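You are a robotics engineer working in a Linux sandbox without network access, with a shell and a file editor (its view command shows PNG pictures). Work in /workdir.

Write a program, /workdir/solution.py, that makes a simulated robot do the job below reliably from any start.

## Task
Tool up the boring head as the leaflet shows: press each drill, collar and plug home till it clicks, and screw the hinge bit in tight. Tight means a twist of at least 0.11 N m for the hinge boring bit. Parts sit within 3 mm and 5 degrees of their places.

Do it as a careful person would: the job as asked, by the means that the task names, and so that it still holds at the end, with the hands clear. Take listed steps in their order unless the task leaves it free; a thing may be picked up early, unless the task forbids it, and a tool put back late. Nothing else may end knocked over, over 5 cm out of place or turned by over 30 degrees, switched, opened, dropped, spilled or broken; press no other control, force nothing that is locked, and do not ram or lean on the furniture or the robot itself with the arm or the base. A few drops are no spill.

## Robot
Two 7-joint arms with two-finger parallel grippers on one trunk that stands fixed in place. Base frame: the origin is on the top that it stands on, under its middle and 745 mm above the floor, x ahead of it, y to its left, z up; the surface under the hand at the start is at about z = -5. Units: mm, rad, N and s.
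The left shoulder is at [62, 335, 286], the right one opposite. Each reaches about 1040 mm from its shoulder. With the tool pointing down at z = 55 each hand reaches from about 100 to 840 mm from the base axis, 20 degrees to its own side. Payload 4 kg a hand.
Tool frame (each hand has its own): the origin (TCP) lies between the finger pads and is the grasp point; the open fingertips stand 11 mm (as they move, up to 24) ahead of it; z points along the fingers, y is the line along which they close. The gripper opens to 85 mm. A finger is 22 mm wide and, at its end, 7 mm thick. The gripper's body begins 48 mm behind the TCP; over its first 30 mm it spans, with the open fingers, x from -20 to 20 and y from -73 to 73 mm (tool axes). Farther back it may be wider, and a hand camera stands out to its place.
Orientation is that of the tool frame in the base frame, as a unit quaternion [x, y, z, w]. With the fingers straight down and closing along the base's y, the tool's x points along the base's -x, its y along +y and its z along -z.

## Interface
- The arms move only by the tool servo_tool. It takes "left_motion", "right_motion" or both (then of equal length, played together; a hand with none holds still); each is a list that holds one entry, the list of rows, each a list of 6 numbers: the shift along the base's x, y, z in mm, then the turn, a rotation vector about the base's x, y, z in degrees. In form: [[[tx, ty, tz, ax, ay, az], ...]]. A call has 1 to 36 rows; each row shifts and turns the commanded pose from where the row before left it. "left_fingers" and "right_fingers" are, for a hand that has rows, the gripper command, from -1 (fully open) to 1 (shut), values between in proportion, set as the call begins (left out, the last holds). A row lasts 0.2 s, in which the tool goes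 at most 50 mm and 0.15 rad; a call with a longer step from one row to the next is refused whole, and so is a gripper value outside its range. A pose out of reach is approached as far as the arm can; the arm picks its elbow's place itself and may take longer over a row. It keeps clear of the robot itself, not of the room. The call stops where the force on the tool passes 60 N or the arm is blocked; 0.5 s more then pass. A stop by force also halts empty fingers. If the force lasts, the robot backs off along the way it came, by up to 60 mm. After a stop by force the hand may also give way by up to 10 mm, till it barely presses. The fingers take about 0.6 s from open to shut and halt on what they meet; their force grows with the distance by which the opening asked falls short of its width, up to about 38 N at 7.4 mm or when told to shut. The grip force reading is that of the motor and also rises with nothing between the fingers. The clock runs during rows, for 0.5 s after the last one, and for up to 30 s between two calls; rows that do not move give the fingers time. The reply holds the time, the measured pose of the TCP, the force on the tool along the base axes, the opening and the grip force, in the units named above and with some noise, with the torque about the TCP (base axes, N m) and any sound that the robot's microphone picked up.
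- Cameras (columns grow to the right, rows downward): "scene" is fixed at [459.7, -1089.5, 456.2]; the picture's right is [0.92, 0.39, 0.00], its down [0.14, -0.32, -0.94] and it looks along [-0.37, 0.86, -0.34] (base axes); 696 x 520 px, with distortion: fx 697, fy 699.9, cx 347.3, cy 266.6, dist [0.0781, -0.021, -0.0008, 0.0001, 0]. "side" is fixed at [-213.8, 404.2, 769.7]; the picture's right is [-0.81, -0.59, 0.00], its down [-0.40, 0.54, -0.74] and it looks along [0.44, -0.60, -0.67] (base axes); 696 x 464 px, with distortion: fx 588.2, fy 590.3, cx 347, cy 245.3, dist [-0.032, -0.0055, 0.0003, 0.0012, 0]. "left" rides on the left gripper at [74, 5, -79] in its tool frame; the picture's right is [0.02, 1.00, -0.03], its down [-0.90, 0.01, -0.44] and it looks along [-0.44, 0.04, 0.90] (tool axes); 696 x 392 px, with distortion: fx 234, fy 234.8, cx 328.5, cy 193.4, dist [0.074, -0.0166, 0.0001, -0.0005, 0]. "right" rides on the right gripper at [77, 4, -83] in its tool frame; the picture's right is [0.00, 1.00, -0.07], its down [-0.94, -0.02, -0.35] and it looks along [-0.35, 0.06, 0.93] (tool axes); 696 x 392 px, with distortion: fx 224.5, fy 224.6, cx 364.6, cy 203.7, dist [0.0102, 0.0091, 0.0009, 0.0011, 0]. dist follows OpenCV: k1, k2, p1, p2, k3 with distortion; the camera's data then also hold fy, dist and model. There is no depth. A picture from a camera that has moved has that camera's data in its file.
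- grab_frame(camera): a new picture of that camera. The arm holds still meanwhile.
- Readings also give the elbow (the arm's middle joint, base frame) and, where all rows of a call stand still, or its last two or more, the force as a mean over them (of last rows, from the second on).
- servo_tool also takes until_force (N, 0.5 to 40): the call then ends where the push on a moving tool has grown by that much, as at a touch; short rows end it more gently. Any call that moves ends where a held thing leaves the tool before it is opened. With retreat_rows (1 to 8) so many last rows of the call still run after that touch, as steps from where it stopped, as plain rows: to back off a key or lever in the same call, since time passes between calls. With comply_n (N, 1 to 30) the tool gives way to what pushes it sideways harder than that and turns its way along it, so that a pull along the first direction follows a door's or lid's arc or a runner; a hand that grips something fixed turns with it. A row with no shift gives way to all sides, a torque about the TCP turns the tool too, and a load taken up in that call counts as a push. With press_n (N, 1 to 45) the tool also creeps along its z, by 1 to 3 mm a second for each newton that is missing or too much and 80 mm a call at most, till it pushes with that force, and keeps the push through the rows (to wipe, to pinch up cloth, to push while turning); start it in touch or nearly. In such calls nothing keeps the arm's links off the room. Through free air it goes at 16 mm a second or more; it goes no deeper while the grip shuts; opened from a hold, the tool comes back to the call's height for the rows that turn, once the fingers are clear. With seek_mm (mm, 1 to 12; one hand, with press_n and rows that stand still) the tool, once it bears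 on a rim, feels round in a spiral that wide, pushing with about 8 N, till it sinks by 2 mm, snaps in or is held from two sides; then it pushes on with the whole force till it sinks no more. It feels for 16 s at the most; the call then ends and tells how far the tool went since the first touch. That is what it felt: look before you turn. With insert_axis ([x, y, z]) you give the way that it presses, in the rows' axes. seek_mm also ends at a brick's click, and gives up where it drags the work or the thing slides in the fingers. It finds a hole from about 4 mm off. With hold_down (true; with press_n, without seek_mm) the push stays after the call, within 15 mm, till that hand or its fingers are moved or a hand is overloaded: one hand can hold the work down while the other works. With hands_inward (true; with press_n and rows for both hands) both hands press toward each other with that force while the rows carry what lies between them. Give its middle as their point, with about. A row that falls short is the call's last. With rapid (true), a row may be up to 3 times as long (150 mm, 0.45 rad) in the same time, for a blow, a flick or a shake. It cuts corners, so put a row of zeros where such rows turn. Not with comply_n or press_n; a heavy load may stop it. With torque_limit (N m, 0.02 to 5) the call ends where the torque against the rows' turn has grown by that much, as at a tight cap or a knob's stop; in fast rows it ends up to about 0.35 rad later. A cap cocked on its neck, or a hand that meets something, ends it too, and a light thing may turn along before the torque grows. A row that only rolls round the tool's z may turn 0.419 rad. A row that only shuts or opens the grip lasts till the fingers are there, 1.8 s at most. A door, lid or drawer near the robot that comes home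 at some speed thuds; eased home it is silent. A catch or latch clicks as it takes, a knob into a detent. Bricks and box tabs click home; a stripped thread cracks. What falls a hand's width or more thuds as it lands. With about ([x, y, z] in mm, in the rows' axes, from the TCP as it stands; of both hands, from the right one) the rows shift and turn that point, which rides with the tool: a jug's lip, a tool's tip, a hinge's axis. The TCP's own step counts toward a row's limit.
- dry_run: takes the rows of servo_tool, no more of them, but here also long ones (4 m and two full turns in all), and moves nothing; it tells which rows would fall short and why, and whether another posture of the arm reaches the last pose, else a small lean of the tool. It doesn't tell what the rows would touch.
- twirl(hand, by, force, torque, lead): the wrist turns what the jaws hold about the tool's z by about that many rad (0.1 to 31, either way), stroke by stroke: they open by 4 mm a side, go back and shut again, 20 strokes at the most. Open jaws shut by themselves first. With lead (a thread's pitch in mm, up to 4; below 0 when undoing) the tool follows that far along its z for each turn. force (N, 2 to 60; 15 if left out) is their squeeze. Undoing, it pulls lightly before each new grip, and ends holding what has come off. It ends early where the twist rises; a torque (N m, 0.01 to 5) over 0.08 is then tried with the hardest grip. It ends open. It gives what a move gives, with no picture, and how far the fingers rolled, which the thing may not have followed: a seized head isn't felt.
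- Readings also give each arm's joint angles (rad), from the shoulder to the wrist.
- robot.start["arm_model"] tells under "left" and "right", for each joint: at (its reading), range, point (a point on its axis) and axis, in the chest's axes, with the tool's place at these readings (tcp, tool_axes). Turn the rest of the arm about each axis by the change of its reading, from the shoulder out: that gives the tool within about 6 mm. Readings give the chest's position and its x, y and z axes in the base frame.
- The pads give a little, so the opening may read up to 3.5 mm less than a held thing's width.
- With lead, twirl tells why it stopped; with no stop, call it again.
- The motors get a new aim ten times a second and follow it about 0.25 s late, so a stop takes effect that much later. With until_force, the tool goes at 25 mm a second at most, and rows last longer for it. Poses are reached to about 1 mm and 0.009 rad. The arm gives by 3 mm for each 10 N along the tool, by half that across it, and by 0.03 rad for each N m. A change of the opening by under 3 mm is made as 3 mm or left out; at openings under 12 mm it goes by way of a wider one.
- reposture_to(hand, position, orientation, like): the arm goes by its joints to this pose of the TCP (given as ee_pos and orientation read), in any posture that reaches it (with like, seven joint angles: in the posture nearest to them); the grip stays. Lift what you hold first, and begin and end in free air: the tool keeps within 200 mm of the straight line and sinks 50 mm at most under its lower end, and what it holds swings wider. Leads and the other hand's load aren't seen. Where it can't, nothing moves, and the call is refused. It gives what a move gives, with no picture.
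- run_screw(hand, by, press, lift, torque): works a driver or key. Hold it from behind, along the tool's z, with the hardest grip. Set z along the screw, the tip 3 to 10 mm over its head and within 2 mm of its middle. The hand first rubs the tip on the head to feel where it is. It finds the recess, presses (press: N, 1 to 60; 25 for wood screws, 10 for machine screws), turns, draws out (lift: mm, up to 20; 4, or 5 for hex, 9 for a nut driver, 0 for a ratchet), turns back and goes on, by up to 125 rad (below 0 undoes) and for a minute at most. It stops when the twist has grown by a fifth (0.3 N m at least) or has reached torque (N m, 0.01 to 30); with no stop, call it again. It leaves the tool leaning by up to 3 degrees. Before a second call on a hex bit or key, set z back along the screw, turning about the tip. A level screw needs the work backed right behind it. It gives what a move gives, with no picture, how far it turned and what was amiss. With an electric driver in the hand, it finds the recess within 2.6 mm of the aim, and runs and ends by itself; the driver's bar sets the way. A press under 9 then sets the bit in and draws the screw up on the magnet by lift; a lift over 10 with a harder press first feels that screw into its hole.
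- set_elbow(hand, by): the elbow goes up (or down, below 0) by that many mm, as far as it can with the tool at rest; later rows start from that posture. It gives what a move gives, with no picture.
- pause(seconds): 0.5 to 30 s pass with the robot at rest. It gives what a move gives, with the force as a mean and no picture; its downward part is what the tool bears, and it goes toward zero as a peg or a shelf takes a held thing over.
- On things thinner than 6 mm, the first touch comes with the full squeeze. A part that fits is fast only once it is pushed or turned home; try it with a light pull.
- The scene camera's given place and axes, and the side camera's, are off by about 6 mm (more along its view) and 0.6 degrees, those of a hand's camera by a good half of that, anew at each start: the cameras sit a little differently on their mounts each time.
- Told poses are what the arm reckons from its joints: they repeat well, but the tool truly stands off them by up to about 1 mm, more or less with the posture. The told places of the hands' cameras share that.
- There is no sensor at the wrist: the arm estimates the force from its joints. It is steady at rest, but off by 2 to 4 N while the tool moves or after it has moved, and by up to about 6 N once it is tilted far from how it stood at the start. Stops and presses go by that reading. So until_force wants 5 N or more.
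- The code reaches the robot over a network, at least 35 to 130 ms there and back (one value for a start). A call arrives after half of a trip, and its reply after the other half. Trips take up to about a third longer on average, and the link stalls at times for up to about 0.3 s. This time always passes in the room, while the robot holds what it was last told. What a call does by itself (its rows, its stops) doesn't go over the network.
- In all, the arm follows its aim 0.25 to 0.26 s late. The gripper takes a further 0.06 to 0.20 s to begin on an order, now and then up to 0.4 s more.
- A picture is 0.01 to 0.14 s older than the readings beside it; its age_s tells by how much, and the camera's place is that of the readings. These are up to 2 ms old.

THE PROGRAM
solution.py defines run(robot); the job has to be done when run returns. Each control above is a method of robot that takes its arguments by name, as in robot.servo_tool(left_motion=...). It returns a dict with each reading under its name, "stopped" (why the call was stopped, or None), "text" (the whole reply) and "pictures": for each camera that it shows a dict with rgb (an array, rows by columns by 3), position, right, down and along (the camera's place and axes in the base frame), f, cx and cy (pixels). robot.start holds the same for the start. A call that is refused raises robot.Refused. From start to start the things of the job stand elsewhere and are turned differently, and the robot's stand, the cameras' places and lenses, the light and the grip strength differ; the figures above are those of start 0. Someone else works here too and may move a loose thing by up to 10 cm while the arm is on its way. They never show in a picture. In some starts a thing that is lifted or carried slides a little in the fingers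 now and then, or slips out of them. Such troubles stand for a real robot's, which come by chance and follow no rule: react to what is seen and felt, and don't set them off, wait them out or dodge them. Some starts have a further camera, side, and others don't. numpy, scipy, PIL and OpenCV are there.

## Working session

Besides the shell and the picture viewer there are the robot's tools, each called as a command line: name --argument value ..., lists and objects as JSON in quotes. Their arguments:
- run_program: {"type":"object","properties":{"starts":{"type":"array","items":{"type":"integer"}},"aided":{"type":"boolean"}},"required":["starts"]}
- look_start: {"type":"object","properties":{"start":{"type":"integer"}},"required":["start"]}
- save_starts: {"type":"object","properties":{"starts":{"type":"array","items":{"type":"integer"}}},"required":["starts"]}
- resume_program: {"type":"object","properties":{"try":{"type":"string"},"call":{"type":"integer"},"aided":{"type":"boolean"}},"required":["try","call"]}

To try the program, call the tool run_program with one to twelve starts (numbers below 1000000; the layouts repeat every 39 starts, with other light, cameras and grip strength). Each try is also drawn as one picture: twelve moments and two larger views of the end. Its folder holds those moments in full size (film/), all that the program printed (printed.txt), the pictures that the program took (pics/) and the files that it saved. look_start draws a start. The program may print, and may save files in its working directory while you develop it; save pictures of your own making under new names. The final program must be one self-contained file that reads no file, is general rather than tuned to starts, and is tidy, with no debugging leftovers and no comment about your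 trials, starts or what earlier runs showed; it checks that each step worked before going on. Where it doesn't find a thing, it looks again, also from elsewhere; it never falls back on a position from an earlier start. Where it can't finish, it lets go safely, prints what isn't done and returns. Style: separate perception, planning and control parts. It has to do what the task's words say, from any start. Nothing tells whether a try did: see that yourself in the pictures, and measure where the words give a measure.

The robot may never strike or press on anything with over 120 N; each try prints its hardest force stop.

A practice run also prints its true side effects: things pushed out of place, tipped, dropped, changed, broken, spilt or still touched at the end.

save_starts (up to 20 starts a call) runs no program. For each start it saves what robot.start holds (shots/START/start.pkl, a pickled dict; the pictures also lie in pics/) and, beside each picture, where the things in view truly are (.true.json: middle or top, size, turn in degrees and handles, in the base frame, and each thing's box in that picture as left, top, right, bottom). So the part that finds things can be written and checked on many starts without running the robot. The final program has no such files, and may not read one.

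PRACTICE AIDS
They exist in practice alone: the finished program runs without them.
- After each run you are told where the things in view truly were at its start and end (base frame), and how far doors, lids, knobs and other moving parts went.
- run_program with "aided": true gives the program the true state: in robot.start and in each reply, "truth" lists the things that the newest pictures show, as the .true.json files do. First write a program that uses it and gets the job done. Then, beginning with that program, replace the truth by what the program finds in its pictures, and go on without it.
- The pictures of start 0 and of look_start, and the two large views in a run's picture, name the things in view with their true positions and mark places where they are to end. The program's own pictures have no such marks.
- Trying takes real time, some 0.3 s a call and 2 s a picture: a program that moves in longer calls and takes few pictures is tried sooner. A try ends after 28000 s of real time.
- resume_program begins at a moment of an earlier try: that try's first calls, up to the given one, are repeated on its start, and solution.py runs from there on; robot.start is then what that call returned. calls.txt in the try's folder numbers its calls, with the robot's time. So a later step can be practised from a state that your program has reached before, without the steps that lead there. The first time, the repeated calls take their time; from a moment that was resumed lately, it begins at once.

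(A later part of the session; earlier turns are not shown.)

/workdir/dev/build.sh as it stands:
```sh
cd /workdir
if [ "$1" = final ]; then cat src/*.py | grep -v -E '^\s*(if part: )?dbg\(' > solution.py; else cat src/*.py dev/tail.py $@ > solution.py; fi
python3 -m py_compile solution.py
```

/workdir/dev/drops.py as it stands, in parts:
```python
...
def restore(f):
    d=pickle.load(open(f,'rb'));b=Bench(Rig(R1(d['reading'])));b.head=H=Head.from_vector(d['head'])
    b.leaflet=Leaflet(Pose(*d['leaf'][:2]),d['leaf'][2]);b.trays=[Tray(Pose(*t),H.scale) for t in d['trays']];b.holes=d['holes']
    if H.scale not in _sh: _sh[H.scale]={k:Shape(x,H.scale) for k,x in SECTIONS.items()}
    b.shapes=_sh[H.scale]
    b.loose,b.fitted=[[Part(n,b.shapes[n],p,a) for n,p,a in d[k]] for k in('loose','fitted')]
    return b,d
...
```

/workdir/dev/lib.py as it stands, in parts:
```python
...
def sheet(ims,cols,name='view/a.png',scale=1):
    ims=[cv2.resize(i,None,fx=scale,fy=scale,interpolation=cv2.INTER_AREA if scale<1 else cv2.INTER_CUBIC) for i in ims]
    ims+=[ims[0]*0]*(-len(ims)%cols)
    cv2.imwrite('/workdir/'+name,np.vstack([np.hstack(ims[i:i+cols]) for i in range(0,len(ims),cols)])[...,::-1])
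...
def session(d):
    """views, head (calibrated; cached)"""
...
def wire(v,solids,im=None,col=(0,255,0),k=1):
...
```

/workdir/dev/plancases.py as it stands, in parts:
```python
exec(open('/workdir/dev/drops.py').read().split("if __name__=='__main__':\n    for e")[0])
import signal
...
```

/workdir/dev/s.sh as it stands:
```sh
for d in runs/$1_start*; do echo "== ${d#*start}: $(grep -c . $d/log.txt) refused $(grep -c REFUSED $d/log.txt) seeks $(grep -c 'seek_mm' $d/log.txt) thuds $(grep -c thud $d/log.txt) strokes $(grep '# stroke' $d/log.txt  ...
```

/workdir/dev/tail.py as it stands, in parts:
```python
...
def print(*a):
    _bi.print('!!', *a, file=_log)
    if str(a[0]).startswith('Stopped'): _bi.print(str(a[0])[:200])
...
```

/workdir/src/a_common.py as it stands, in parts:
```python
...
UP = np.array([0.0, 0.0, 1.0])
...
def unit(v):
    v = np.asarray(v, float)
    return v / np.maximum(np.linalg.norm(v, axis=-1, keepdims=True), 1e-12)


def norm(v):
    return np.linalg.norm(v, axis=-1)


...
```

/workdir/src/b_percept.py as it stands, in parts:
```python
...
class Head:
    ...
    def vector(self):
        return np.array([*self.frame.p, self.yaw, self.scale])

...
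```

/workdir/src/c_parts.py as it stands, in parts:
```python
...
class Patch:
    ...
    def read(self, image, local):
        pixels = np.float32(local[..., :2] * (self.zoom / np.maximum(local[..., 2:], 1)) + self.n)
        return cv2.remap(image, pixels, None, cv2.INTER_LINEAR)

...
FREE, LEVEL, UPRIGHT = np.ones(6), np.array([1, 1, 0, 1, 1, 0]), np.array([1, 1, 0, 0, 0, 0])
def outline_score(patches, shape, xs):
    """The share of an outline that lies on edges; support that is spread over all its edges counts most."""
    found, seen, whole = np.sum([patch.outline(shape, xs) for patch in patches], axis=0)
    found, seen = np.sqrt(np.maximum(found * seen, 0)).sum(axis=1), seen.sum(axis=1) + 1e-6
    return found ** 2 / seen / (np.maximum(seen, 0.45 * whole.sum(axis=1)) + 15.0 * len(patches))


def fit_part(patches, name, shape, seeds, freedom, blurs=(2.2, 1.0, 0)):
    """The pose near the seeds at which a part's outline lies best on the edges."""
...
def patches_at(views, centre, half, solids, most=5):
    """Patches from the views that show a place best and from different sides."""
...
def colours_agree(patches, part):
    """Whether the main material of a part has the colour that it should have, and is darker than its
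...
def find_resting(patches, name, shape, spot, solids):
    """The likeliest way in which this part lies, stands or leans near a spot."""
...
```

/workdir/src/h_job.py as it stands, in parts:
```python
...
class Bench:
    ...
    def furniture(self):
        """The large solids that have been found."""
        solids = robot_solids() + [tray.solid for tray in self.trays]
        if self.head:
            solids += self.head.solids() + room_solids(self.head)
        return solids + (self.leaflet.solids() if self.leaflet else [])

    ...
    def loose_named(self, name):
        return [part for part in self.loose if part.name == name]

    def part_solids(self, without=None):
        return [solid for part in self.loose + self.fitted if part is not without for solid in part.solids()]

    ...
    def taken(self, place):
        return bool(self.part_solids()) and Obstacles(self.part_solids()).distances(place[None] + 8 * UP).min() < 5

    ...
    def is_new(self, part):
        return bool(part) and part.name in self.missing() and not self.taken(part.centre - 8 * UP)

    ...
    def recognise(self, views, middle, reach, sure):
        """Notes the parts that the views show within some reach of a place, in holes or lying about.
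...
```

run_program --starts '[142,143,117,154,121,118,130,134,126,119]'

```text
start 142: the program ran to its end; ended at 1190 s after 677 calls; force stops 0; side effects: none; picture: runs/026_start142/film.png
truly, at the start (base frame, mm): thin black drill middle [152.0, -647.0, 38.0], turned -90.0 degrees; thin orange drill middle [152.0, 3.0, 38.0], turned -90.0 degrees; thin black drill middle [216.0, -537.0, 38.0], turned -90.0 degrees; thin orange drill middle [152.0, -592.0, 38.0], turned -90.0 degrees; thin black drill middle [152.0, 113.0, 38.0], turned -90.0 degrees; thick black drill middle [216.0, 58.0, 38.0], turned -90.0 degrees; thick orange drill middle [216.0, 113.0, 38.0], turned -90.0 degrees; countersink collar middle [194.0, -583.0, 27.0], turned -35.0 degrees; countersink collar middle [188.0, -641.0, 27.0], turned 170.0 degrees; blanking plug middle [103.0, 57.0, 5.0], turned 50.0 degrees; blanking plug middle [309.0, -450.0, 1.0], turned -131.0 degrees; hinge boring bit middle [255.0, -160.0, 4.0], turned 154.0 degrees; boring head leaflet middle [512.0, -200.0, 131.0], turned -93.0 degrees
truly, at the end (base frame, mm): thin black drill middle [179.0, -307.0, 105.0], turned -135.0 degrees; thin orange drill middle [179.0, -211.0, 105.0], turned -105.0 degrees; thin black drill middle [179.0, -243.0, 105.0], turned -15.0 degrees; thin orange drill middle [179.0, -275.0, 105.0], turned -44.0 degrees; thin black drill middle [179.0, -179.0, 105.0], turned -105.0 degrees; thick black drill middle [179.0, -115.0, 105.0], turned -90.0 degrees; thick orange drill middle [179.0, -339.0, 105.0], turned -105.0 degrees; countersink collar middle [179.0, -115.0, 115.0], turned -22.0 degrees; countersink collar middle [179.0, -339.0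, 115.0], turned 157.0 degrees; blanking plug middle [179.0, -147.0, 85.0], turned -113.0 degrees; blanking plug middle [179.0, -371.0, 85.0], turned -45.0 degrees; hinge boring bit middle [179.0, -423.0, 99.0], turned 12.0 degrees

start 143: the program ran to its end; ended at 1067 s after 600 calls; force stops 0; side effects: none; picture: runs/026_start143/film.png
truly, at the start (base frame, mm): thin black drill middle [266.0, 2.0, 40.0], turned -97.0 degrees; thin orange drill middle [195.0, -590.0, 40.0], turned -97.0 degrees; thin black drill middle [263.0, -544.0, 40.0], turned -97.0 degrees; thin orange drill middle [334.0, 48.0, 40.0], turned -97.0 degrees; thin black drill middle [188.0, -643.0, 40.0], turned -97.0 degrees; thick black drill middle [341.0, 101.0, 40.0], turned -97.0 degrees; thick orange drill middle [279.0, 108.0, 40.0], turned -97.0 degrees; countersink collar middle [247.0, -595.0, 28.0], turned 74.0 degrees; countersink collar middle [208.0, -557.0, 28.0], turned 82.0 degrees; blanking plug middle [403.0, -20.0, 3.0], turned 21.0 degrees; blanking plug middle [330.0, -245.0, 3.0], turned -121.0 degrees; hinge boring bit middle [185.0, -54.0, 7.0], turned -112.0 degrees; boring head leaflet middle [546.0, -226.0, 120.0], turned -104.0 degrees
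truly, at the end (base frame, mm): thin black drill middle [270.0, -186.0, 104.0], turned -97.0 degrees; thin orange drill middle [259.0, -278.0, 104.0], turned -67.0 degrees; thin black drill middle [262.0, -247.0, 104.0], turned 158.0 degrees; thin orange drill middle [266.0, -216.0, 104.0], turned -82.0 degrees; thin black drill middle [255.0, -309.0, 104.0], turned -67.0 degrees; thick black drill middle [277.0, -124.0, 104.0], turned -97.0 degrees; thick orange drill middle [251.0, -340.0, 104.0], turned -142.0 degrees; countersink collar middle [251.0, -340.0, 114.0], turned 103.0 degrees; countersink collar middle [277.0, -124.0, 114.0], turned 99.0 degrees; blanking plug middle [248.0, -371.0, 85.0], turned 98.0 degrees; blanking plug middle [274.0, -155.0, 85.0], turned -55.0 degrees; hinge boring bit middle [241.0, -421.0, 98.0], turned -74.0 degrees

start 117: the program ran to its end; ended at 1072 s after 611 calls; force stops 0; side effects: none; picture: runs/026_start117/film.png
truly, at the start (base frame, mm): thin black drill middle [208.0, 168.0, 39.0], turned -93.0 degrees; thin orange drill middle [165.0, -584.0, 39.0], turned -93.0 degrees; thin black drill middle [231.0, -485.0, 39.0], turned -93.0 degrees; thin orange drill middle [266.0, 113.0, 39.0], turned -93.0 degrees; thin black drill middle [269.0, 164.0, 39.0], turned -93.0 degrees; thick black drill middle [202.0, 64.0, 39.0], turned -93.0 degrees; thick orange drill middle [168.0, -533.0, 39.0], turned -93.0 degrees; countersink collar middle [214.0, -534.0, 28.0], turned -101.0 degrees; countersink collar middle [195.0, -571.0, 28.0], turned -102.0 degrees; blanking plug middle [349.0, -3.0, 4.0], turned 99.0 degrees; blanking plug middle [124.0, -207.0, 4.0], turned -131.0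 degrees; hinge boring bit middle [332.0, 129.0, 7.0], turned 106.0 degrees; boring head leaflet middle [490.0, -139.0, 132.0], turned -97.0 degrees
truly, at the end (base frame, mm): thin black drill middle [216.0, -127.0, 102.0], turned -93.0 degrees; thin orange drill middle [211.0, -217.0, 102.0], turned 117.0 degrees; thin black drill middle [213.0, -187.0, 102.0], turned -3.0 degrees; thin orange drill middle [215.0, -157.0, 102.0], turned -79.0 degrees; thin black drill middle [209.0, -247.0, 102.0], turned -93.0 degrees; thick black drill middle [220.0, -67.0, 102.0], turned -93.0 degrees; thick orange drill middle [208.0, -277.0, 102.0], turned -63.0 degrees; countersink collar middle [220.0, -67.0, 111.0], turned -104.0 degrees; countersink collar middle [208.0, -277.0, 111.0], turned -72.0 degrees; blanking plug middle [206.0, -308.0, 83.0], turned 161.0 degrees; blanking plug middle [218.0, -97.0, 83.0], turned -98.0 degrees; hinge boring bit middle [203.0, -356.0, 96.0], turned -43.0 degrees

start 154: the program ran to its end; ended at 1127 s after 607 calls; force stops 0; side effects: none; picture: runs/026_start154/film.png
truly, at the start (base frame, mm): thin black drill middle [216.0, -528.0, 41.0], turned -100.0 degrees; thin orange drill middle [138.0, -620.0, 41.0], turned -100.0 degrees; thin black drill middle [271.0, 122.0, 41.0], turned -100.0 degrees; thin orange drill middle [253.0, 20.0, 41.0], turned -100.0 degrees; thin black drill middle [322.0, 60.0, 41.0], turned -100.0 degrees; thick black drill middle [331.0, 111.0, 41.0], turned -100.0 degrees; thick orange drill middle [147.0, -569.0, 41.0], turned -100.0 degrees; countersink collar middle [205.0, -567.0, 29.0], turned 69.0 degrees; countersink collar middle [177.0, -602.0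, 29.0], turned -103.0 degrees; blanking plug middle [164.0, -213.0, 5.0], turned -56.0 degrees; blanking plug middle [282.0, -633.0, 5.0], turned 62.0 degrees; hinge boring bit middle [170.0, -108.0, 8.0], turned -82.0 degrees; boring head leaflet middle [435.0, -248.0, 125.0], turned -102.0 degrees
truly, at the end (base frame, mm): thin black drill middle [233.0, -231.0, 103.0], turned -40.0 degrees; thin orange drill middle [228.0, -261.0, 103.0], turned 5.0 degrees; thin black drill middle [223.0, -291.0, 103.0], turned -130.0 degrees; thin orange drill middle [239.0, -201.0, 103.0], turned -100.0 degrees; thin black drill middle [244.0, -171.0, 103.0], turned -115.0 degrees; thick black drill middle [255.0, -112.0, 103.0], turned -115.0 degrees; thick orange drill middle [217.0, -320.0, 103.0], turned -146.0 degrees; countersink collar middle [255.0, -112.0, 113.0], turned 84.0 degrees; countersink collar middle [217.0, -320.0, 113.0], turned -132.0 degrees; blanking plug middle [250.0, -142.0, 84.0], turned 80.0 degrees; blanking plug middle [212.0, -350.0, 84.0], turned 109.0 degrees; hinge boring bit middle [203.0, -399.0, 97.0], turned -167.0 degrees

start 121: the program ran to its end; ended at 1267 s after 682 calls; force stops 0; side effects: none; picture: runs/026_start121/film.png
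truly, at the start (base frame, mm): thin black drill middle [434.0, -396.0, 40.0], turned -53.0 degrees; thin orange drill middle [402.0, -352.0, 40.0], turned -53.0 degrees; thin black drill middle [-20.0, 213.0, 40.0], turned -53.0 degrees; thin orange drill middle [31.0, 252.0, 40.0], turned -53.0 degrees; thin black drill middle [420.0, -270.0, 40.0], turned -53.0 degrees; thick black drill middle [46.0, 125.0, 40.0], turned -53.0 degrees; thick orange drill middle [64.0, 208.0, 40.0], turned -53.0 degrees; countersink collar middle [449.0, -331.0, 28.0], turned -103.0 degrees; countersink collar middle [367.0, -298.0, 28.0], turned 116.0 degrees; blanking plug middle [8.0, 96.0, 3.0], turned -6.0 degrees; blanking plug middle [536.0, -382.0, 3.0], turned -132.0 degrees; hinge boring bit middle [-59.0, 246.0, 17.0], turned 139.0 degrees; boring head leaflet middle [380.0, 122.0, 121.0], turned -52.0 degrees
truly, at the end (base frame, mm): thin black drill middle [253.0, -107.0, 106.0], turned -53.0 degrees; thin orange drill middle [234.0, -81.0, 106.0], turned -68.0 degrees; thin black drill middle [177.0, -5.0, 106.0], turned -67.0 degrees; thin orange drill middle [196.0, -30.0, 106.0], turned -38.0 degrees; thin black drill middle [215.0, -56.0, 106.0], turned -39.0 degrees; thick black drill middle [138.0, 47.0, 106.0], turned -53.0 degrees; thick orange drill middle [272.0, -133.0, 106.0], turned -129.0 degrees; countersink collar middle [272.0, -133.0, 116.0], turned -119.0 degrees; countersink collar middle [138.0, 47.0, 116.0], turned 132.0 degrees; blanking plug middle [157.0, 21.0, 86.0], turned 172.0 degrees; blanking plug middle [291.0, -158.0, 86.0], turned 179.0 degrees; hinge boring bit middle [322.0, -200.0, 100.0], turned -115.0 degrees

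start 118: the program ran to its end; ended at 1327 s after 688 calls; force stops 0; side effects: none; picture: runs/026_start118/film.png
truly, at the start (base frame, mm): thin black drill middle [97.0, 128.0, 40.0], turned -83.0 degrees; thin orange drill middle [190.0, -618.0, 40.0], turned -83.0 degrees; thin black drill middle [156.0, 136.0, 40.0], turned -83.0 degrees; thin orange drill middle [184.0, -567.0, 40.0], turned -83.0 degrees; thin black drill middle [162.0, 85.0, 40.0], turned -83.0 degrees; thick black drill middle [110.0, 27.0, 40.0], turned -83.0 degrees; thick orange drill middle [236.0, -509.0, 40.0], turned -83.0 degrees; countersink collar middle [233.0, -578.0, 29.0], turned 115.0 degrees; countersink collar middle [233.0, -620.0, 29.0], turned -84.0 degrees; blanking plug middle [164.0, -65.0, 15.0], turned -179.0 degrees; blanking plug middle [238.0, -207.0, 6.0], turned 99.0 degrees; hinge boring bit middle [102.0, 193.0, 9.0], turned 128.0 degrees; boring head leaflet middle [414.0, -101.0, 124.0], turned -79.0 degrees
truly, at the end (base frame, mm): thin black drill middle [165.0, -220.0, 101.0], turned -113.0 degrees; thin orange drill middle [169.0, -249.0, 101.0], turned 142.0 degrees; thin black drill middle [173.0, -278.0, 101.0], turned 52.0 degrees; thin orange drill middle [162.0, -190.0, 101.0], turned 112.0 degrees; thin black drill middle [158.0, -161.0, 101.0], turned -68.0 degrees; thick black drill middle [151.0, -102.0, 101.0], turned -83.0 degrees; thick orange drill middle [176.0, -308.0, 101.0], turned -8.0 degrees; countersink collar middle [151.0, -102.0, 111.0], turned 106.0 degrees; countersink collar middle [176.0, -308.0, 111.0], turned -15.0 degrees; blanking plug middle [154.0, -132.0, 83.0], turned -44.0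 degrees; blanking plug middle [180.0, -337.0, 83.0], turned 112.0 degrees; hinge boring bit middle [186.0, -385.0, 96.0], turned 65.0 degrees

start 130: the program ran to its end; ended at 1140 s after 623 calls; force stops 0; side effects: none; picture: runs/026_start130/film.png
truly, at the start (base frame, mm): thin black drill middle [257.0, 133.0, 47.0], turned -88.0 degrees; thin orange drill middle [193.0, 130.0, 47.0], turned -88.0 degrees; thin black drill middle [225.0, -629.0, 47.0], turned -88.0 degrees; thin orange drill middle [197.0, 21.0, 47.0], turned -88.0 degrees; thin black drill middle [223.0, -574.0, 47.0], turned -88.0 degrees; thick black drill middle [284.0, -516.0, 47.0], turned -88.0 degrees; thick orange drill middle [259.0, 78.0, 47.0], turned -88.0 degrees; countersink collar middle [273.0, -562.0, 35.0], turned -82.0 degrees; countersink collar middle [296.0, -616.0, 35.0], turned 120.0 degrees; blanking plug middle [335.0, 141.0, 9.0], turned 15.0 degrees; blanking plug middle [125.0, -269.0, 9.0], turned -84.0 degrees; hinge boring bit middle [337.0, -175.0, 13.0], turned 91.0 degrees; boring head leaflet middle [502.0, -368.0, 126.0], turned -87.0 degrees
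truly, at the end (base frame, mm): thin black drill middle [232.0, -160.0, 113.0], turned -103.0 degrees; thin orange drill middle [236.0, -256.0, 113.0], turned 17.0 degrees; thin black drill middle [238.0, -288.0, 113.0], turned -27.0 degrees; thin orange drill middle [234.0, -192.0, 113.0], turned -87.0 degrees; thin black drill middle [235.0, -224.0, 113.0], turned -58.0 degrees; thick black drill middle [229.0, -96.0, 113.0], turned -102.0 degrees; thick orange drill middle [239.0, -320.0, 113.0], turned -72.0 degrees; countersink collar middle [229.0, -96.0, 123.0], turned -83.0 degrees; countersink collar middle [239.0, -320.0, 123.0], turned 69.0 degrees; blanking plug middle [240.0, -352.0, 93.0], turned 123.0 degrees; blanking plug middle [231.0, -128.0, 93.0], turned -73.0 degrees; hinge boring bit middle [243.0, -404.0, 107.0], turned -55.0 degrees

start 134: the program ran to its end; ended at 1450 s after 865 calls; force stops 0; side effects: none; picture: runs/026_start134/film.png
truly, at the start (base frame, mm): thin black drill middle [480.0, -359.0, 41.0], turned -54.0 degrees; thin orange drill middle [53.0, 134.0, 41.0], turned -54.0 degrees; thin black drill middle [131.0, 128.0, 41.0], turned -54.0 degrees; thin orange drill middle [101.0, 169.0, 41.0], turned -54.0 degrees; thin black drill middle [492.0, -477.0, 41.0], turned -54.0 degrees; thick black drill middle [113.0, 51.0, 41.0], turned -54.0 degrees; thick orange drill middle [462.0, -435.0, 41.0], turned -54.0 degrees; countersink collar middle [503.0, -427.0, 29.0], turned 143.0 degrees; countersink collar middle [451.0, -400.0, 29.0], turned -137.0 degrees; blanking plug middle [173.0, 27.0, 6.0], turned -139.0 degrees; blanking plug middle [592.0, -414.0, 6.0], turned 128.0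 degrees; hinge boring bit middle [33.0, 229.0, 9.0], turned -130.0 degrees; boring head leaflet middle [536.0, -48.0, 122.0], turned -35.0 degrees
truly, at the end (base frame, mm): thin black drill middle [279.0, -139.0, 103.0], turned -39.0 degrees; thin orange drill middle [262.0, -114.0, 103.0], turned -39.0 degrees; thin black drill middle [244.0, -90.0, 103.0], turned -54.0 degrees; thin orange drill middle [297.0, -163.0, 103.0], turned -43.0 degrees; thin black drill middle [314.0, -187.0, 103.0], turned -39.0 degrees; thick black drill middle [210.0, -41.0, 103.0], turned -54.0 degrees; thick orange drill middle [332.0, -211.0, 103.0], turned -69.0 degrees; countersink collar middle [332.0, -211.0, 112.0], turned 149.0 degrees; countersink collar middle [210.0, -41.0, 112.0], turned -107.0 degrees; blanking plug middle [227.0, -66.0, 84.0], turned -39.0 degrees; blanking plug middle [349.0, -236.0, 84.0], turned -54.0 degrees; hinge boring bit middle [377.0, -275.0, 97.0], turned 7.0 degrees

start 126: the program ran to its end; ended at 975 s after 534 calls; force stops 0; side effects: none; picture: runs/026_start126/film.png
truly, at the start (base frame, mm): thin black drill middle [263.0, 10.0, 45.0], turned -93.0 degrees; thin orange drill middle [331.0, 114.0, 45.0], turned -93.0 degrees; thin black drill middle [328.0, 60.0, 45.0], turned -93.0 degrees; thin orange drill middle [229.0, -639.0, 45.0], turned -93.0 degrees; thin black drill middle [269.0, 117.0, 45.0], turned -93.0 degrees; thick black drill middle [232.0, -585.0, 45.0], turned -93.0 degrees; thick orange drill middle [297.0, -535.0, 45.0], turned -93.0 degrees; countersink collar middle [311.0, -600.0, 33.0], turned 82.0 degrees; countersink collar middle [268.0, -636.0, 33.0], turned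 -83.0 degrees; blanking plug middle [176.0, 89.0, 8.0], turned 48.0 degrees; blanking plug middle [315.0, -494.0, 8.0], turned 177.0 degrees; hinge boring bit middle [433.0, 19.0, 11.0], turned -33.0 degrees; boring head leaflet middle [604.0, -293.0, 133.0], turned -96.0 degrees
truly, at the end (base frame, mm): thin black drill middle [279.0, -177.0, 109.0], turned -108.0 degrees; thin orange drill middle [278.0, -208.0, 109.0], turned -95.0 degrees; thin black drill middle [276.0, -239.0, 109.0], turned -108.0 degrees; thin orange drill middle [275.0, -270.0, 109.0], turned -63.0 degrees; thin black drill middle [273.0, -301.0, 109.0], turned -120.0 degrees; thick black drill middle [283.0, -114.0, 109.0], turned -108.0 degrees; thick orange drill middle [271.0, -332.0, 109.0], turned -108.0 degrees; countersink collar middle [283.0, -114.0, 119.0], turned 112.0 degrees; countersink collar middle [271.0, -332.0, 119.0], turned -69.0 degrees; blanking plug middle [281.0, -146.0, 90.0], turned 102.0 degrees; blanking plug middle [270.0, -363.0, 90.0], turned 87.0 degrees; hinge boring bit middle [267.0, -414.0, 103.0], turned 164.0 degrees

start 119: the program ran to its end; ended at 969 s after 570 calls; force stops 0; side effects: none; picture: runs/026_start119/film.png
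truly, at the start (base frame, mm): thin black drill middle [161.0, 145.0, 38.0], turned -59.0 degrees; thin orange drill middle [475.0, -489.0, 38.0], turned -59.0 degrees; thin black drill middle [107.0, 112.0, 38.0], turned -59.0 degrees; thin orange drill middle [164.0, 19.0, 38.0], turned -59.0 degrees; thin black drill middle [503.0, -535.0, 38.0], turned -59.0 degrees; thick black drill middle [190.0, 99.0, 38.0], turned -59.0 degrees; thick orange drill middle [500.0, -409.0, 38.0], turned -59.0 degrees; countersink collar middle [505.0, -452.0, 26.0], turned -37.0 degrees; countersink collar middle [532.0, -496.0, 26.0], turned -59.0 degrees; blanking plug middle [186.0, 223.0, 1.0], turned -59.0 degrees; blanking plug middle [379.0, -159.0, 1.0], turned -60.0 degrees; hinge boring bit middle [190.0, -143.0, 4.0], turned -160.0 degrees; boring head leaflet middle [655.0, -143.0, 132.0], turned -64.0 degrees
truly, at the end (base frame, mm): thin black drill middle [315.0, -177.0, 104.0], turned -73.0 degrees; thin orange drill middle [332.0, -204.0, 104.0], turned -44.0 degrees; thin black drill middle [282.0, -123.0, 104.0], turned -59.0 degrees; thin orange drill middle [299.0, -150.0, 104.0], turned -59.0 degrees; thin black drill middle [349.0, -232.0, 104.0], turned -43.0 degrees; thick black drill middle [249.0, -69.0, 104.0], turned -59.0 degrees; thick orange drill middle [365.0, -259.0, 104.0], turned -44.0 degrees; countersink collar middle [249.0, -69.0, 114.0], turned -8.0 degrees; countersink collar middle [365.0, -259.0, 114.0], turned -34.0 degrees; blanking plug middle [382.0, -286.0, 84.0], turned 151.0 degrees; blanking plug middle [266.0, -96.0, 84.0], turned 131.0 degrees; hinge boring bit middle [409.0, -330.0, 98.0], turned 95.0 degrees
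```

```bash
cd /workdir; sh dev/s.sh 026 110 12
```

```text
== 117: 741 refused 0 seeks 0 thuds 0 strokes 1.57 1.57 22.0 touch 5.23 
1 the collar is not where it was
1 the hinge bit is not where it was
== 118: 822 refused 1 seeks 0 thuds 0 strokes 1.43 1.18 20.3 touch 5.21 
1 the plug is not where it was
1 no clear way for the arm
1 the collar slipped in the fingers
== 119: 690 refused 1 seeks 1 thuds 0 strokes 3.14 0.57 18.8 touch 4.89 
1 the collar is not where it was
== 121: 815 refused 1 seeks 1 thuds 0 strokes 0.61 1.13 22.6 touch 6.27 
1 the plug is not where it was
== 126: 648 refused 0 seeks 1 thuds 0 strokes 0.4 0.83 19.3 touch 5.28 
== 130: 759 refused 0 seeks 1 thuds 0 strokes 1.1 0.8 24.7 touch 6.35 
2 the plug is not where it was
== 134: 999 refused 0 seeks 2 thuds 0 strokes 0.77 0.49 21.5 touch 5.93 
2 the plug is not where it was
== 142: 807 refused 0 seeks 0 thuds 0 strokes 0.44 0.46 20.9 touch 6.39 
1 the plug could not be gripped
== 143: 728 refused 0 seeks 1 thuds 0 strokes 1.5 1.66 26.6 touch 7.29 
1 the collar is not where it was
== 154: 730 refused 0 seeks 3 thuds 0 strokes 1.23 1.09 22.2 touch 5.83 
1 the plug is not where it was
```

View /workdir/runs/026_start134/film.png

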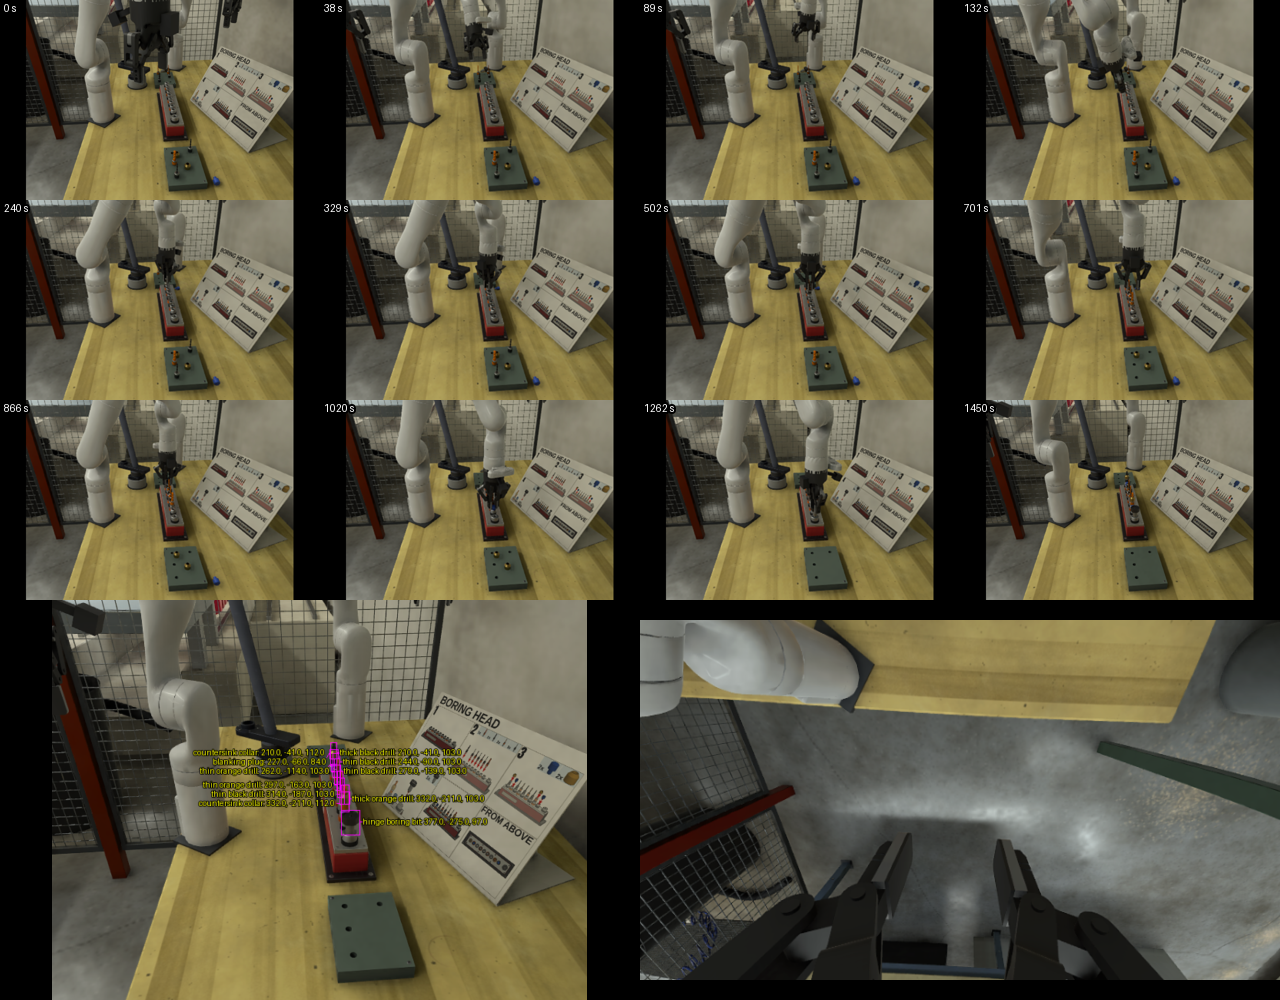

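```bash
cd /workdir; mkdir -p dev/keep; sh dev/build.sh final; cp solution.py dev/keep/final_026.py; cp -r src dev/keep/src_026; grep -l crack runs/*/log.txt; cat dev/drops.py dev/world.py; ls runs/025_start*/fail*; grep -n -E "^(#|!!)" runs/025_start26/log.txt | awk -F: '$1<420' | cut -c1-130 | sed -n '26,70p'
```

```text
exec(open('/workdir/dev/world.py').read().split("if __name__")[0])
class R1:
    def __init__(s,r): s.start=r
_sh={}
def restore(f):
    d=pickle.load(open(f,'rb'));b=Bench(Rig(R1(d['reading'])));b.head=H=Head.from_vector(d['head'])
    b.leaflet=Leaflet(Pose(*d['leaf'][:2]),d['leaf'][2]);b.trays=[Tray(Pose(*t),H.scale) for t in d['trays']];b.holes=d['holes']
    if H.scale not in _sh: _sh[H.scale]={k:Shape(x,H.scale) for k,x in SECTIONS.items()}
    b.shapes=_sh[H.scale]
    b.loose,b.fitted=[[Part(n,b.shapes[n],p,a) for n,p,a in d[k]] for k in('loose','fitted')]
    return b,d
def events(run):
    out=[]
    for d in sorted(glob.glob(f'runs/{run}_start*')):
        ms=[json.loads(l) for l in open(d+'/views.jsonl')];fs=sorted(glob.glob(d+'/drop_*.pkl'));ns=[int(f[-8:-4]) for f in fs]
        log=open(d+'/log.txt').read().split('# DROP')[1:]
        for f,n,lg in zip(fs,ns,log):
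            D=pickle.load(open(f,'rb'));known=[p for nm,p,a in D['loose']+D['fitted'] if nm==D['name']]
            lg1=re.split('# MOVE|STEP',lg)[0];n1=int(([n]+re.findall(r'^(\d+) ',lg1,re.M))[-1])
            idx=[i for i,m in enumerate(ms) if n<m['n']<=n1];T=[]
            for i in idx or [i for i,m in enumerate(ms) if n<m['n']][:3]:
                for t in ms[i]['truth'] or []:
                    if NAMES.get(t['name'],t['name'])==D['name'] and all(norm(np.array(t['centre'])-p)>24 for p in known): T.append(t)
            res=re.search(r'STEP (OK|FAILED.*)',lg);res=res[1] if res else '?'
            res='OTHER' if not idx else 'OK' if res=='OK' else 'NOROUTE' if 'no way' in res else 'NOTFOUND' if 'was found' in res else 'LOOP'
            out.append(dict(d=d,f=f,n=n,name=D['name'],idx=idx,t=T[-1] if T else None,t0=T[0] if T else None,res=res,lg=lg1,H=Head.from_vector(D['head']),at=D['at']))
    return out
if __name__=='__main__':
    for e in events(sys.argv[1]):
        t=e['t'];H=e['H'];c=re.findall(r'# found .*? ([0-9.]+) \[(.*?)\]',e['lg'])
        if e['res']=='OK' and len(sys.argv)<3: continue
        s=f"{e['d'].split('start')[1]}:{e['n']} {e['name'].split()[-1]} {e['res']} "
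        if t: l=H.frame.local(t['centre'])+[0,0,92*H.scale];s+=f"{l.astype(int).tolist()} tilt {t['tilt']} yaw {(t['yaw']-np.degrees(H.yaw)+180)%360-180:.0f} d{norm((e['at']-t['centre'])[:2]):.0f} mv{norm(np.subtract(t['centre'],e['t0']['centre'])):.0f} "+' '.join(f"{a}/{norm(np.array(b.split(),float)-t['centre']):.0f}" for a,b in c[-2:])
        print(s)
exec(open('/workdir/dev/lib.py').read())
from summ2 import things
class R0:
    def __init__(s,n): s.start=pickle.load(open(f'shots/{n}/start.pkl','rb'))
def world(n):
    t=things(n)
    if n==10: t.append(dict(name='hinge boring bit',centre=[136,-234,9],yaw=-69,tilt=72))
    D=np.array([x['centre'] for x in t if 'drill' in x['name']]);d0=[x for x in t if 'drill' in x['name']][0];an=np.radians(d0['yaw']);B=turn(UP*an);L=D@B;o=B@((L.max(0)+L.min(0))/2+[2,-5,0]);sc=d0['size'][2]/81
    H=Head.from_vector([o[0],o[1],d0['foot_top_z'][0]+84*sc,an,sc])
    b=Bench(Rig(R0(n)));b.head=H
    for lf in [x for x in t if 'leaf' in x['name']]:
        a=np.radians(lf['yaw']);c=np.array(lf['centre'])-heading(a+np.pi/2)*lf['size'][1]/2
        b.leaflet=Leaflet.at([c[0],c[1],a,lf['size'][0]/400],H.bench_z)
    if not b.leaflet: b.leaflet=Leaflet.at([*H.frame.world([0,190,0])[:2],H.yaw,1.05],H.bench_z)
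    b.shapes={k:Shape(x,sc) for k,x in SECTIONS.items()}
    b.trays=[Tray(Pose(H.frame.world([u,5,-66*sc]),H.frame.R),sc) for u in(-327,323)]
    b.holes=list(b.trays[0].places)+list(b.trays[1].places[:4])
    for x in t:
        if 'leaf' in x['name']: continue
        nm=NAMES.get(x['name'],x['name']);sh=b.shapes[nm];c=np.array(x['centre'],float);tl=np.radians(x['tilt'])
        hd=x['yaw']+180
        if nm=='hinge bit': hd={4:97,28:-118,24:10,21:120}.get(n,hd)
        ax=heading(np.radians(hd))*np.sin(tl)+UP*np.cos(tl)
        if 'drill' in nm: p=min(b.holes,key=lambda h:norm((h-c)[:2]))
        else:
            if x['tilt'] in(0,90,72): c[2]=surface_below(c[None],H.solids()[:1]+room_solids(H)[:1]+[k.solid for k in b.trays])[0][0,2]+(sh.height(sh.lying_slope,sh.middle) if x['tilt'] else sh.middle)
            p=c-sh.middle*ax
        b.loose.append(Part(nm,sh,p,ax))
    for h,a in b.rig.arms.items(): b.rig.reading[h+'_joint angles']=b.parked(a)
    return b
def show(b,ms): return '>'.join(f"{m.hand[0]}{'S'*(m.hold.kind=='spare')}{'E%.1f'%m.hold.cost if m.hold.kind=='skew' else round(np.degrees(np.arctan2(m.hold.part.axis[0],-m.hold.part.axis[2]))) or ''}"+(f'({m.cost:.0f})' if m.cost>15 else '')+(f'~{np.degrees(m.put.sweep):.0f}' if m.put.sweep else '') for m in ms)
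def upto(b,k):
    for name,socket in STEPS[:k+1]:
        seat=seat_for(name,b.shapes[name],b.head,socket);part=min((p for p in b.loose if p.name==name),key=lambda p:norm(p.p-seat.part.p))
        if (name,socket)==STEPS[k]: return part,seat
        b.loose.remove(part);b.fitted.append(seat.part)
def why(b,part,at,holds,hands=('left','right')):
    for hand in hands:
        arm=b.rig.arms[hand];sp=b.space(arm,without=part,ahead=True);out=[]
        for h in holds:
            ps=tool_poses(h,at,b.head.frame.R[:,0])
            if not ps: continue
            nm='E' if abs(h.part.axis[1])>.5 else round(np.degrees(np.arctan2(h.part.axis[0],-h.part.axis[2])))
            ps=[p for p in ps if sp.model.in_range(p)]
            if not ps: out.append(f'{nm}:range');continue
            P=np.array([p.p for p in ps]);R=np.array([p.R for p in ps]);G=hand_spheres(h.width+9)
            r=np.array([sp.obstacles.clearance(P+3.5*UP,R,[g]) for g in G]);r0=sp.obstacles.clearance(P,R,hand_spheres(h.width));i=r.min(0).argmax();g=r[:,i].argmin()
            so=(sp.obstacles.distances(ps[i].world(G[g][:,:3])+3.5*UP)-G[g][:,3]).min(1).argmin()
            qs=[sp.model.postures(p) for p,x in zip(ps,r.min(0)) if x>1];qs=[q for q in qs if len(q)]
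            out.append(f"{nm}:r{r0.max():.0f}/{r[g,i]:.0f}"+(f"(g{g}@{sp.obstacles.p[so].astype(int)})" if r[g,i]<3.5 else '')+(f"arm{max(sp.arm_room(q).max() for q in qs):.0f}" if qs else ''))
        print(hand,' '.join(out))
if __name__=='__main__':
  for n in map(int,sys.argv[1:]):
    b=world(n);out=[];t0=time.time()
    for name,socket in STEPS:
        seat=seat_for(name,b.shapes[name],b.head,socket);part=min((p for p in b.loose if p.name==name),key=lambda p:norm(p.p-seat.part.p));t1=time.time()
        import signal
        def hh(*a): raise Setback('t')
        signal.signal(signal.SIGALRM,hh);signal.alarm(40)
        try:
            if 'drill' in name and os.environ.get('LATE'): raise KeyError
            ms=b.route(part,seat);out.append(show(b,ms))
            for h,a in b.rig.arms.items(): b.rig.reading[h+'_joint angles']=ms[-1].put.posture if h==ms[-1].hand else b.parked(a)
        except Setback: out.append('FAIL')
        except KeyError: out.append('')
        signal.alarm(0)
        if time.time()-t1>8: out[-1]+=f'[{time.time()-t1:.0f}s]'
        b.loose.remove(part);b.fitted.append(seat.part)
    print(n,f'{time.time()-t0:.0f}s',' '.join(out[:7]),'|',' '.join(out[7:9]),'|',' '.join(out[9:11]),'|',out[11],flush=True)
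runs/025_start0/fail_1342.pkl
runs/025_start26/fail_0359.pkl
runs/025_start4/fail_0765.pkl
runs/025_start4/fail_1427.pkl
runs/025_start4/fail_2530.pkl
runs/025_start4/fail_3059.pkl
runs/025_start4/fail_3550.pkl
114:# holes 10 missing []
115:# MOVE thick black drill left seat firm [ 0.  0. -1.] 3.4
123:# again thick black drill 0.35 [ 0.03 -0.39  0.  ] 0.0
126:# again thick black drill 0.33 [ 0.72 -0.4   0.  ] 0.0
136:# DROP thick black drill [324.5 -21.  191.3]
137:!! dropped on purpose
147:# candidate thick black drill 0.35 [159.76 -71.46   0.89] [ 1.   -0.06  0.  ] [-0.01 -0.63]
148:# candidate thick black drill 0.35 [159.73 -71.47   0.89] [ 1.   -0.06  0.  ] [-0.01 -0.65]
149:# candidate thick black drill 0.17 [169.12 -40.8    7.87] [-0.06 -0.99  0.14] [-0.05 -0.6 ]
150:# candidate thick black drill 0.22 [372.3   27.54   0.89] [-0.1 -1.   0. ] [ 0.51 -0.71]
151:# candidate thick black drill 0.26 [375.13  78.15   1.2 ] [-0.18 -0.97  0.16] [ 0.54 -0.65]
152:# candidate thick black drill 0.25 [360.05  13.24  37.73] [-0.29 -0.12  0.95] [ 0.52 -0.63]
153:# candidate thick black drill 0.23 [ 311.74 -146.04   61.09] [0.1  0.99 0.03] [ 0.17 -0.85]
154:# candidate thick black drill 0.22 [362.72   4.44  25.11] [-0.1  -0.99  0.08] [ 0.51 -0.54]
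155:# candidate thick black drill 0.24 [ 320.98 -123.83    6.73] [-0.11 -0.99  0.  ] [ 0.19 -0.81]
186:# missing ['thick black drill']
196:# candidate thick black drill 0.17 [ 319.16 -140.96    6.73] [0.12 0.99 0.  ] [ 0.25 -0.95]
197:# candidate thick black drill 0.21 [ 317.86 -126.06    1.77] [0.08 0.99 0.12] [ 0.32 -0.93]
198:# candidate thick black drill 0.21 [ 353.43 -239.98   -3.93] [ 0.01  0.99 -0.12] [ 0.52 -0.42]
199:# candidate thick black drill 0.34 [ 209.09 -296.18    6.73] [0.23 0.97 0.  ] [ 0.41 -1.09]
233:# missing ['thick black drill']
260:# candidate hinge bit 0.41 [173.92 -44.85   6.19] [0.42 0.86 0.31] [-0.04 -0.75]
261:# candidate hinge bit 0.36 [173.98 -44.65   6.19] [0.4  0.86 0.31] [-0.06 -0.75]
262:# candidate thick black drill 0.22 [ 294.18 -612.52    2.24] [-0.16 -0.96  0.23] [ 0.4  -0.71]
263:# candidate thick black drill 0.2 [ 298.31 -594.92   -2.04] [ 0.15  0.99 -0.09] [ 0.51 -0.7 ]
264:# candidate thick black drill 0.23 [554.59 -25.79   0.89] [ 0.99 -0.14  0.  ] [ 0.13 -0.22]
275:# candidate hinge bit 0.43 [174.19 -44.51   6.19] [0.4  0.86 0.31] [-0.05 -0.68]
276:# found hinge bit 0.43 [174.19 -44.51   6.19] [0.4  0.86 0.31]
303:# missing ['thick black drill']
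320:# candidate thick black drill 0.16 [ 279.3  -173.11  124.4 ] [0.15 0.08 0.98] [-0.06 -0.24]
334:# missing ['thick black drill']
389:# candidate thick black drill 0.18 [ 291.13 -582.39   13.2 ] [ 0.11  0.99 -0.05] [ 0.36 -0.84]
390:# candidate thick black drill 0.2 [  34.39 -280.15   12.79] [0.96 0.27 0.  ] [-0.12 -0.61]
418:# missing ['thick black drill']
419:!! STEP FAILED thick black drill 0 the thick black drill was not found
```

```bash
cd /workdir; export OMP_NUM_THREADS=1 OPENBLAS_NUM_THREADS=1; sed -n '138,186p' runs/025_start26/log.txt | grep LOOK | tr '\n' ';'; grep "found hinge" runs/025_start26/log.txt | head -2; cat > /tmp/h.py <<'E'
import sys;sys.argv=['x']
__name__='x'
exec(open('/workdir/dev/drops.py').read().split("if __name__=='__main__'")[0])
d='runs/025_start26'
vs,H=session(d)
b,D=restore(sorted(glob.glob(d+'/drop_*.pkl'))[0])
c=np.array([159.76,-71.46,0.89])
idx=[i for i,v in enumerate(vs) if D['n']<v.meta['n']<D['n']+40][:6]
ims=[cut(vs[i],wire(vs[i],b.part_solids(),k=2),c,300,2) for i in idx]
print(idx)
sheet(ims,3)
E
timeout 500 python3 /tmp/h.py
```

```text
109 LOOK left view 27;112 LOOK left view 28;115 LOOK left view 29;118 LOOK left view 30;121 LOOK left view 31;125 LOOK left view 32;128 LOOK left view 33;132 LOOK left view 34;135 LOOK left view 35;139 LOOK left view 36;142 LOOK left view 37;145 LOOK left view 38;# found hinge bit 0.43 [184.64 -52.68   6.19] [0.36 0.88 0.31]
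# found hinge bit 0.43 [174.19 -44.51   6.19] [0.4  0.86 0.31]
[27, 28, 29, 30, 31, 32]
```

View /workdir/view/a.png

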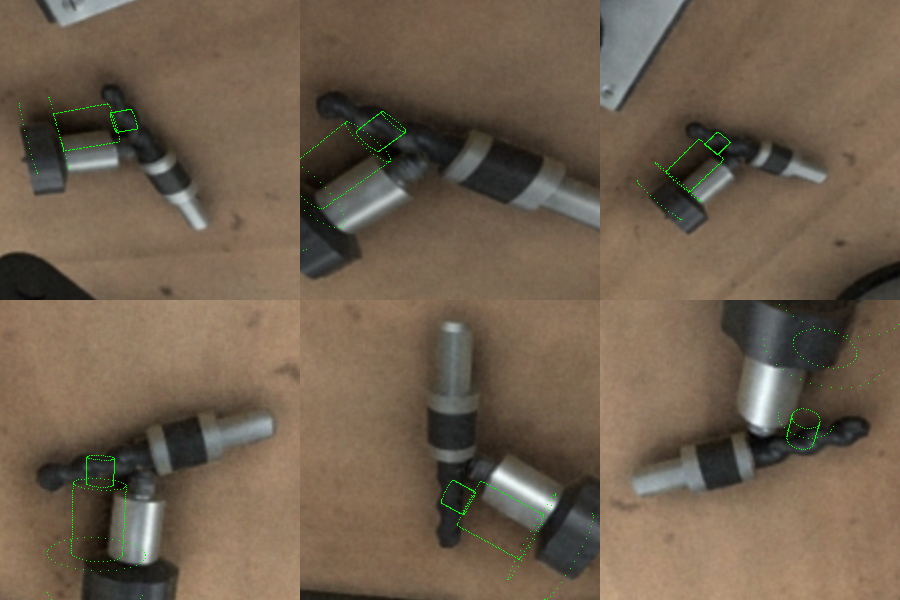

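```bash
cd /workdir; export OMP_NUM_THREADS=1 OPENBLAS_NUM_THREADS=1; cat > /tmp/h.py <<'E'
import sys;sys.argv=['x']
__name__='x'
exec(open('/workdir/dev/drops.py').read().split("if __name__=='__main__'")[0])
d='runs/025_start26'
vs,H=session(d)
b,D=restore(sorted(glob.glob(d+'/drop_*.pkl'))[0])
dbg=print
c=np.array([159.76,-71.46,0.89]);nm='thick black drill'
hb=b.loose_named('hinge bit')[0]
for sl in (slice(27,30),slice(30,33),slice(27,39)):
    P=patches_at(vs[sl],hb.centre,62,b.furniture()+b.part_solids(hb));f=fit_part(P,hb.name,hb.shape,hb.vector(),FREE,(1.0,0));print('hinge',f.score,f.centre-hb.centre,outline_score(P,hb.shape,hb.vector()[None]))
    place=np.array([*c[:2],H.bench_z]);S=b.furniture()+b.part_solids()
    P=patches_at(vs[sl],place+15*UP,62,S,6);f=find_resting(P,nm,b.shapes[nm],place,S);print(len(P),f.score,f.centre,f.axis,colours_agree(P,f),b.is_new(f))
for p in b.loose:
    P=patches_at(vs[27:39],p.centre,62,b.furniture()+b.part_solids(p))
    if len(P)>1: f=fit_part(P,p.name,p.shape,p.vector(),FREE,(1.0,0));print(p.name,round(f.score,2),(f.centre-p.centre).round(1),outline_score(P,p.shape,p.vector()[None]))
E
timeout 500 python3 /tmp/h.py
```

```text
hinge 0.2062797248363495 [-1.92  3.   -1.86] [0.07]
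3 0.35349762439727783 [159.77 -71.49   0.89] [ 1.   -0.06  0.  ] True True
hinge 0.09437295794487 [-1.91  3.88  1.33] [0.]
3 0.27654585242271423 [160.66 -71.6    0.89] [ 1.   -0.06  0.  ] True True
hinge 0.1190924271941185 [-1.64  4.25  0.43] [0.02]
6 0.2761968970298767 [160.47 -71.85   0.89] [ 1.   -0.05  0.  ] True True
thick orange drill 0.43 [ 0.6 -0.7  2.7] [0.3]
thin black drill 0.49 [ 0.1 -0.3  1.8] [0.33]
thin orange drill 0.47 [-0.2 -0.   1.9] [0.4]
plug 0.57 [-0.1  0.3  0.1] [0.52]
hinge bit 0.12 [-1.6  4.2  0.4] [0.02]
```

```bash
cd /workdir; export OMP_NUM_THREADS=1 OPENBLAS_NUM_THREADS=1; cat > /tmp/h.py <<'E'
import sys;sys.argv=['x']
__name__='x'
exec(open('/workdir/dev/drops.py').read().split("if __name__=='__main__'")[0])
d='runs/025_start26'
vs,H=session(d)
b,D=restore(sorted(glob.glob(d+'/drop_*.pkl'))[0])
dbg=print
c=np.array([159.76,-71.46,0.89]);nm='thick black drill'
_o=odd_spots
def odd_spots(*a):
    s=_o(*a)
    for i,p in enumerate(s):
        if norm(p-c)<50:
            S=b.furniture()+b.part_solids();P=patches_at(a[0],p+15*UP,62,S,6);f=find_resting(P,nm,b.shapes[nm],p,S)
            print(' spot',i,len(s),p-c,b.taken(p),round(f.score,2),f.centre-c,f.axis,colours_agree(P,f))
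    return s[:0]
for e in (30,42,50): print(e);b.recognise(vs[27:e],np.append(D['at'][:2],H.bench_z),260,np.inf)
hb=b.loose_named('hinge bit')[0];hb.axis=unit([.4,.86,.31]);hb.p=np.array([174.19,-44.51,6.19])-hb.shape.middle*hb.axis
for e in (42,90): print(e);b.recognise(vs[27:e],np.append(D['at'][:2],H.bench_z),260,np.inf)
E
timeout 500 python3 /tmp/h.py
```

```text
30
 spot 0 15 [ 5.83  7.   -7.79] False 0.35 [-0. -0.  0.] [ 1.   -0.06  0.  ] True
 spot 1 15 [ 8.8  31.83 -7.79] False 0.35 [-0.03 -0.01  0.  ] [ 1.   -0.06  0.  ] True
 spot 2 15 [25.69  4.63 -7.79] True 0.36 [-0.12 -0.02  0.  ] [ 1.   -0.05  0.  ] True
42
 spot 0 22 [10.79  6.41 -7.79] True 0.29 [ 0.69 -0.34  0.  ] [ 1.   -0.05  0.  ] True
 spot 1 22 [17.73 43.35 -7.79] True 0.12 [ 9.67 12.85  0.  ] [0.16 0.99 0.  ] True
50
 spot 0 22 [10.79  6.41 -7.79] True 0.29 [ 0.69 -0.34  0.  ] [ 1.   -0.05  0.  ] True
 spot 2 22 [17.73 43.35 -7.79] True 0.12 [ 9.67 12.85  0.  ] [0.16 0.99 0.  ] True
42
 spot 0 22 [ 8.31  6.71 -7.79] True 0.29 [ 0.64 -0.43  0.  ] [ 1.   -0.06  0.  ] TrueTraceback (most recent call last):
  File "/tmp/h.py", line 19, in <module>
    for e in (42,90): print(e);b.recognise(vs[27:e],np.append(D['at'][:2],H.bench_z),260,np.inf)
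                               ~~~~~~~~~~~^^^^^^^^^^^^^^^^^^^^^^^^^^^^^^^^^^^^^^^^^^^^^^^^^^^^^^
  File "<string>", line 1987, in recognise
  File "/tmp/h.py", line 14, in odd_spots
    S=b.furniture()+b.part_solids();P=patches_at(a[0],p+15*UP,62,S,6);f=find_resting(P,nm,b.shapes[nm],p,S)
                                                                        ~~~~~~~~~~~~^^^^^^^^^^^^^^^^^^^^^^^
  File "<string>", line 790, in find_resting
  File "<string>", line 689, in fit_part
  File "<string>", line 664, in climb
  File "<string>", line 689, in <lambda>
  File "<string>", line 677, in outline_score
TypeError: cannot unpack non-iterable numpy.float64 object
```

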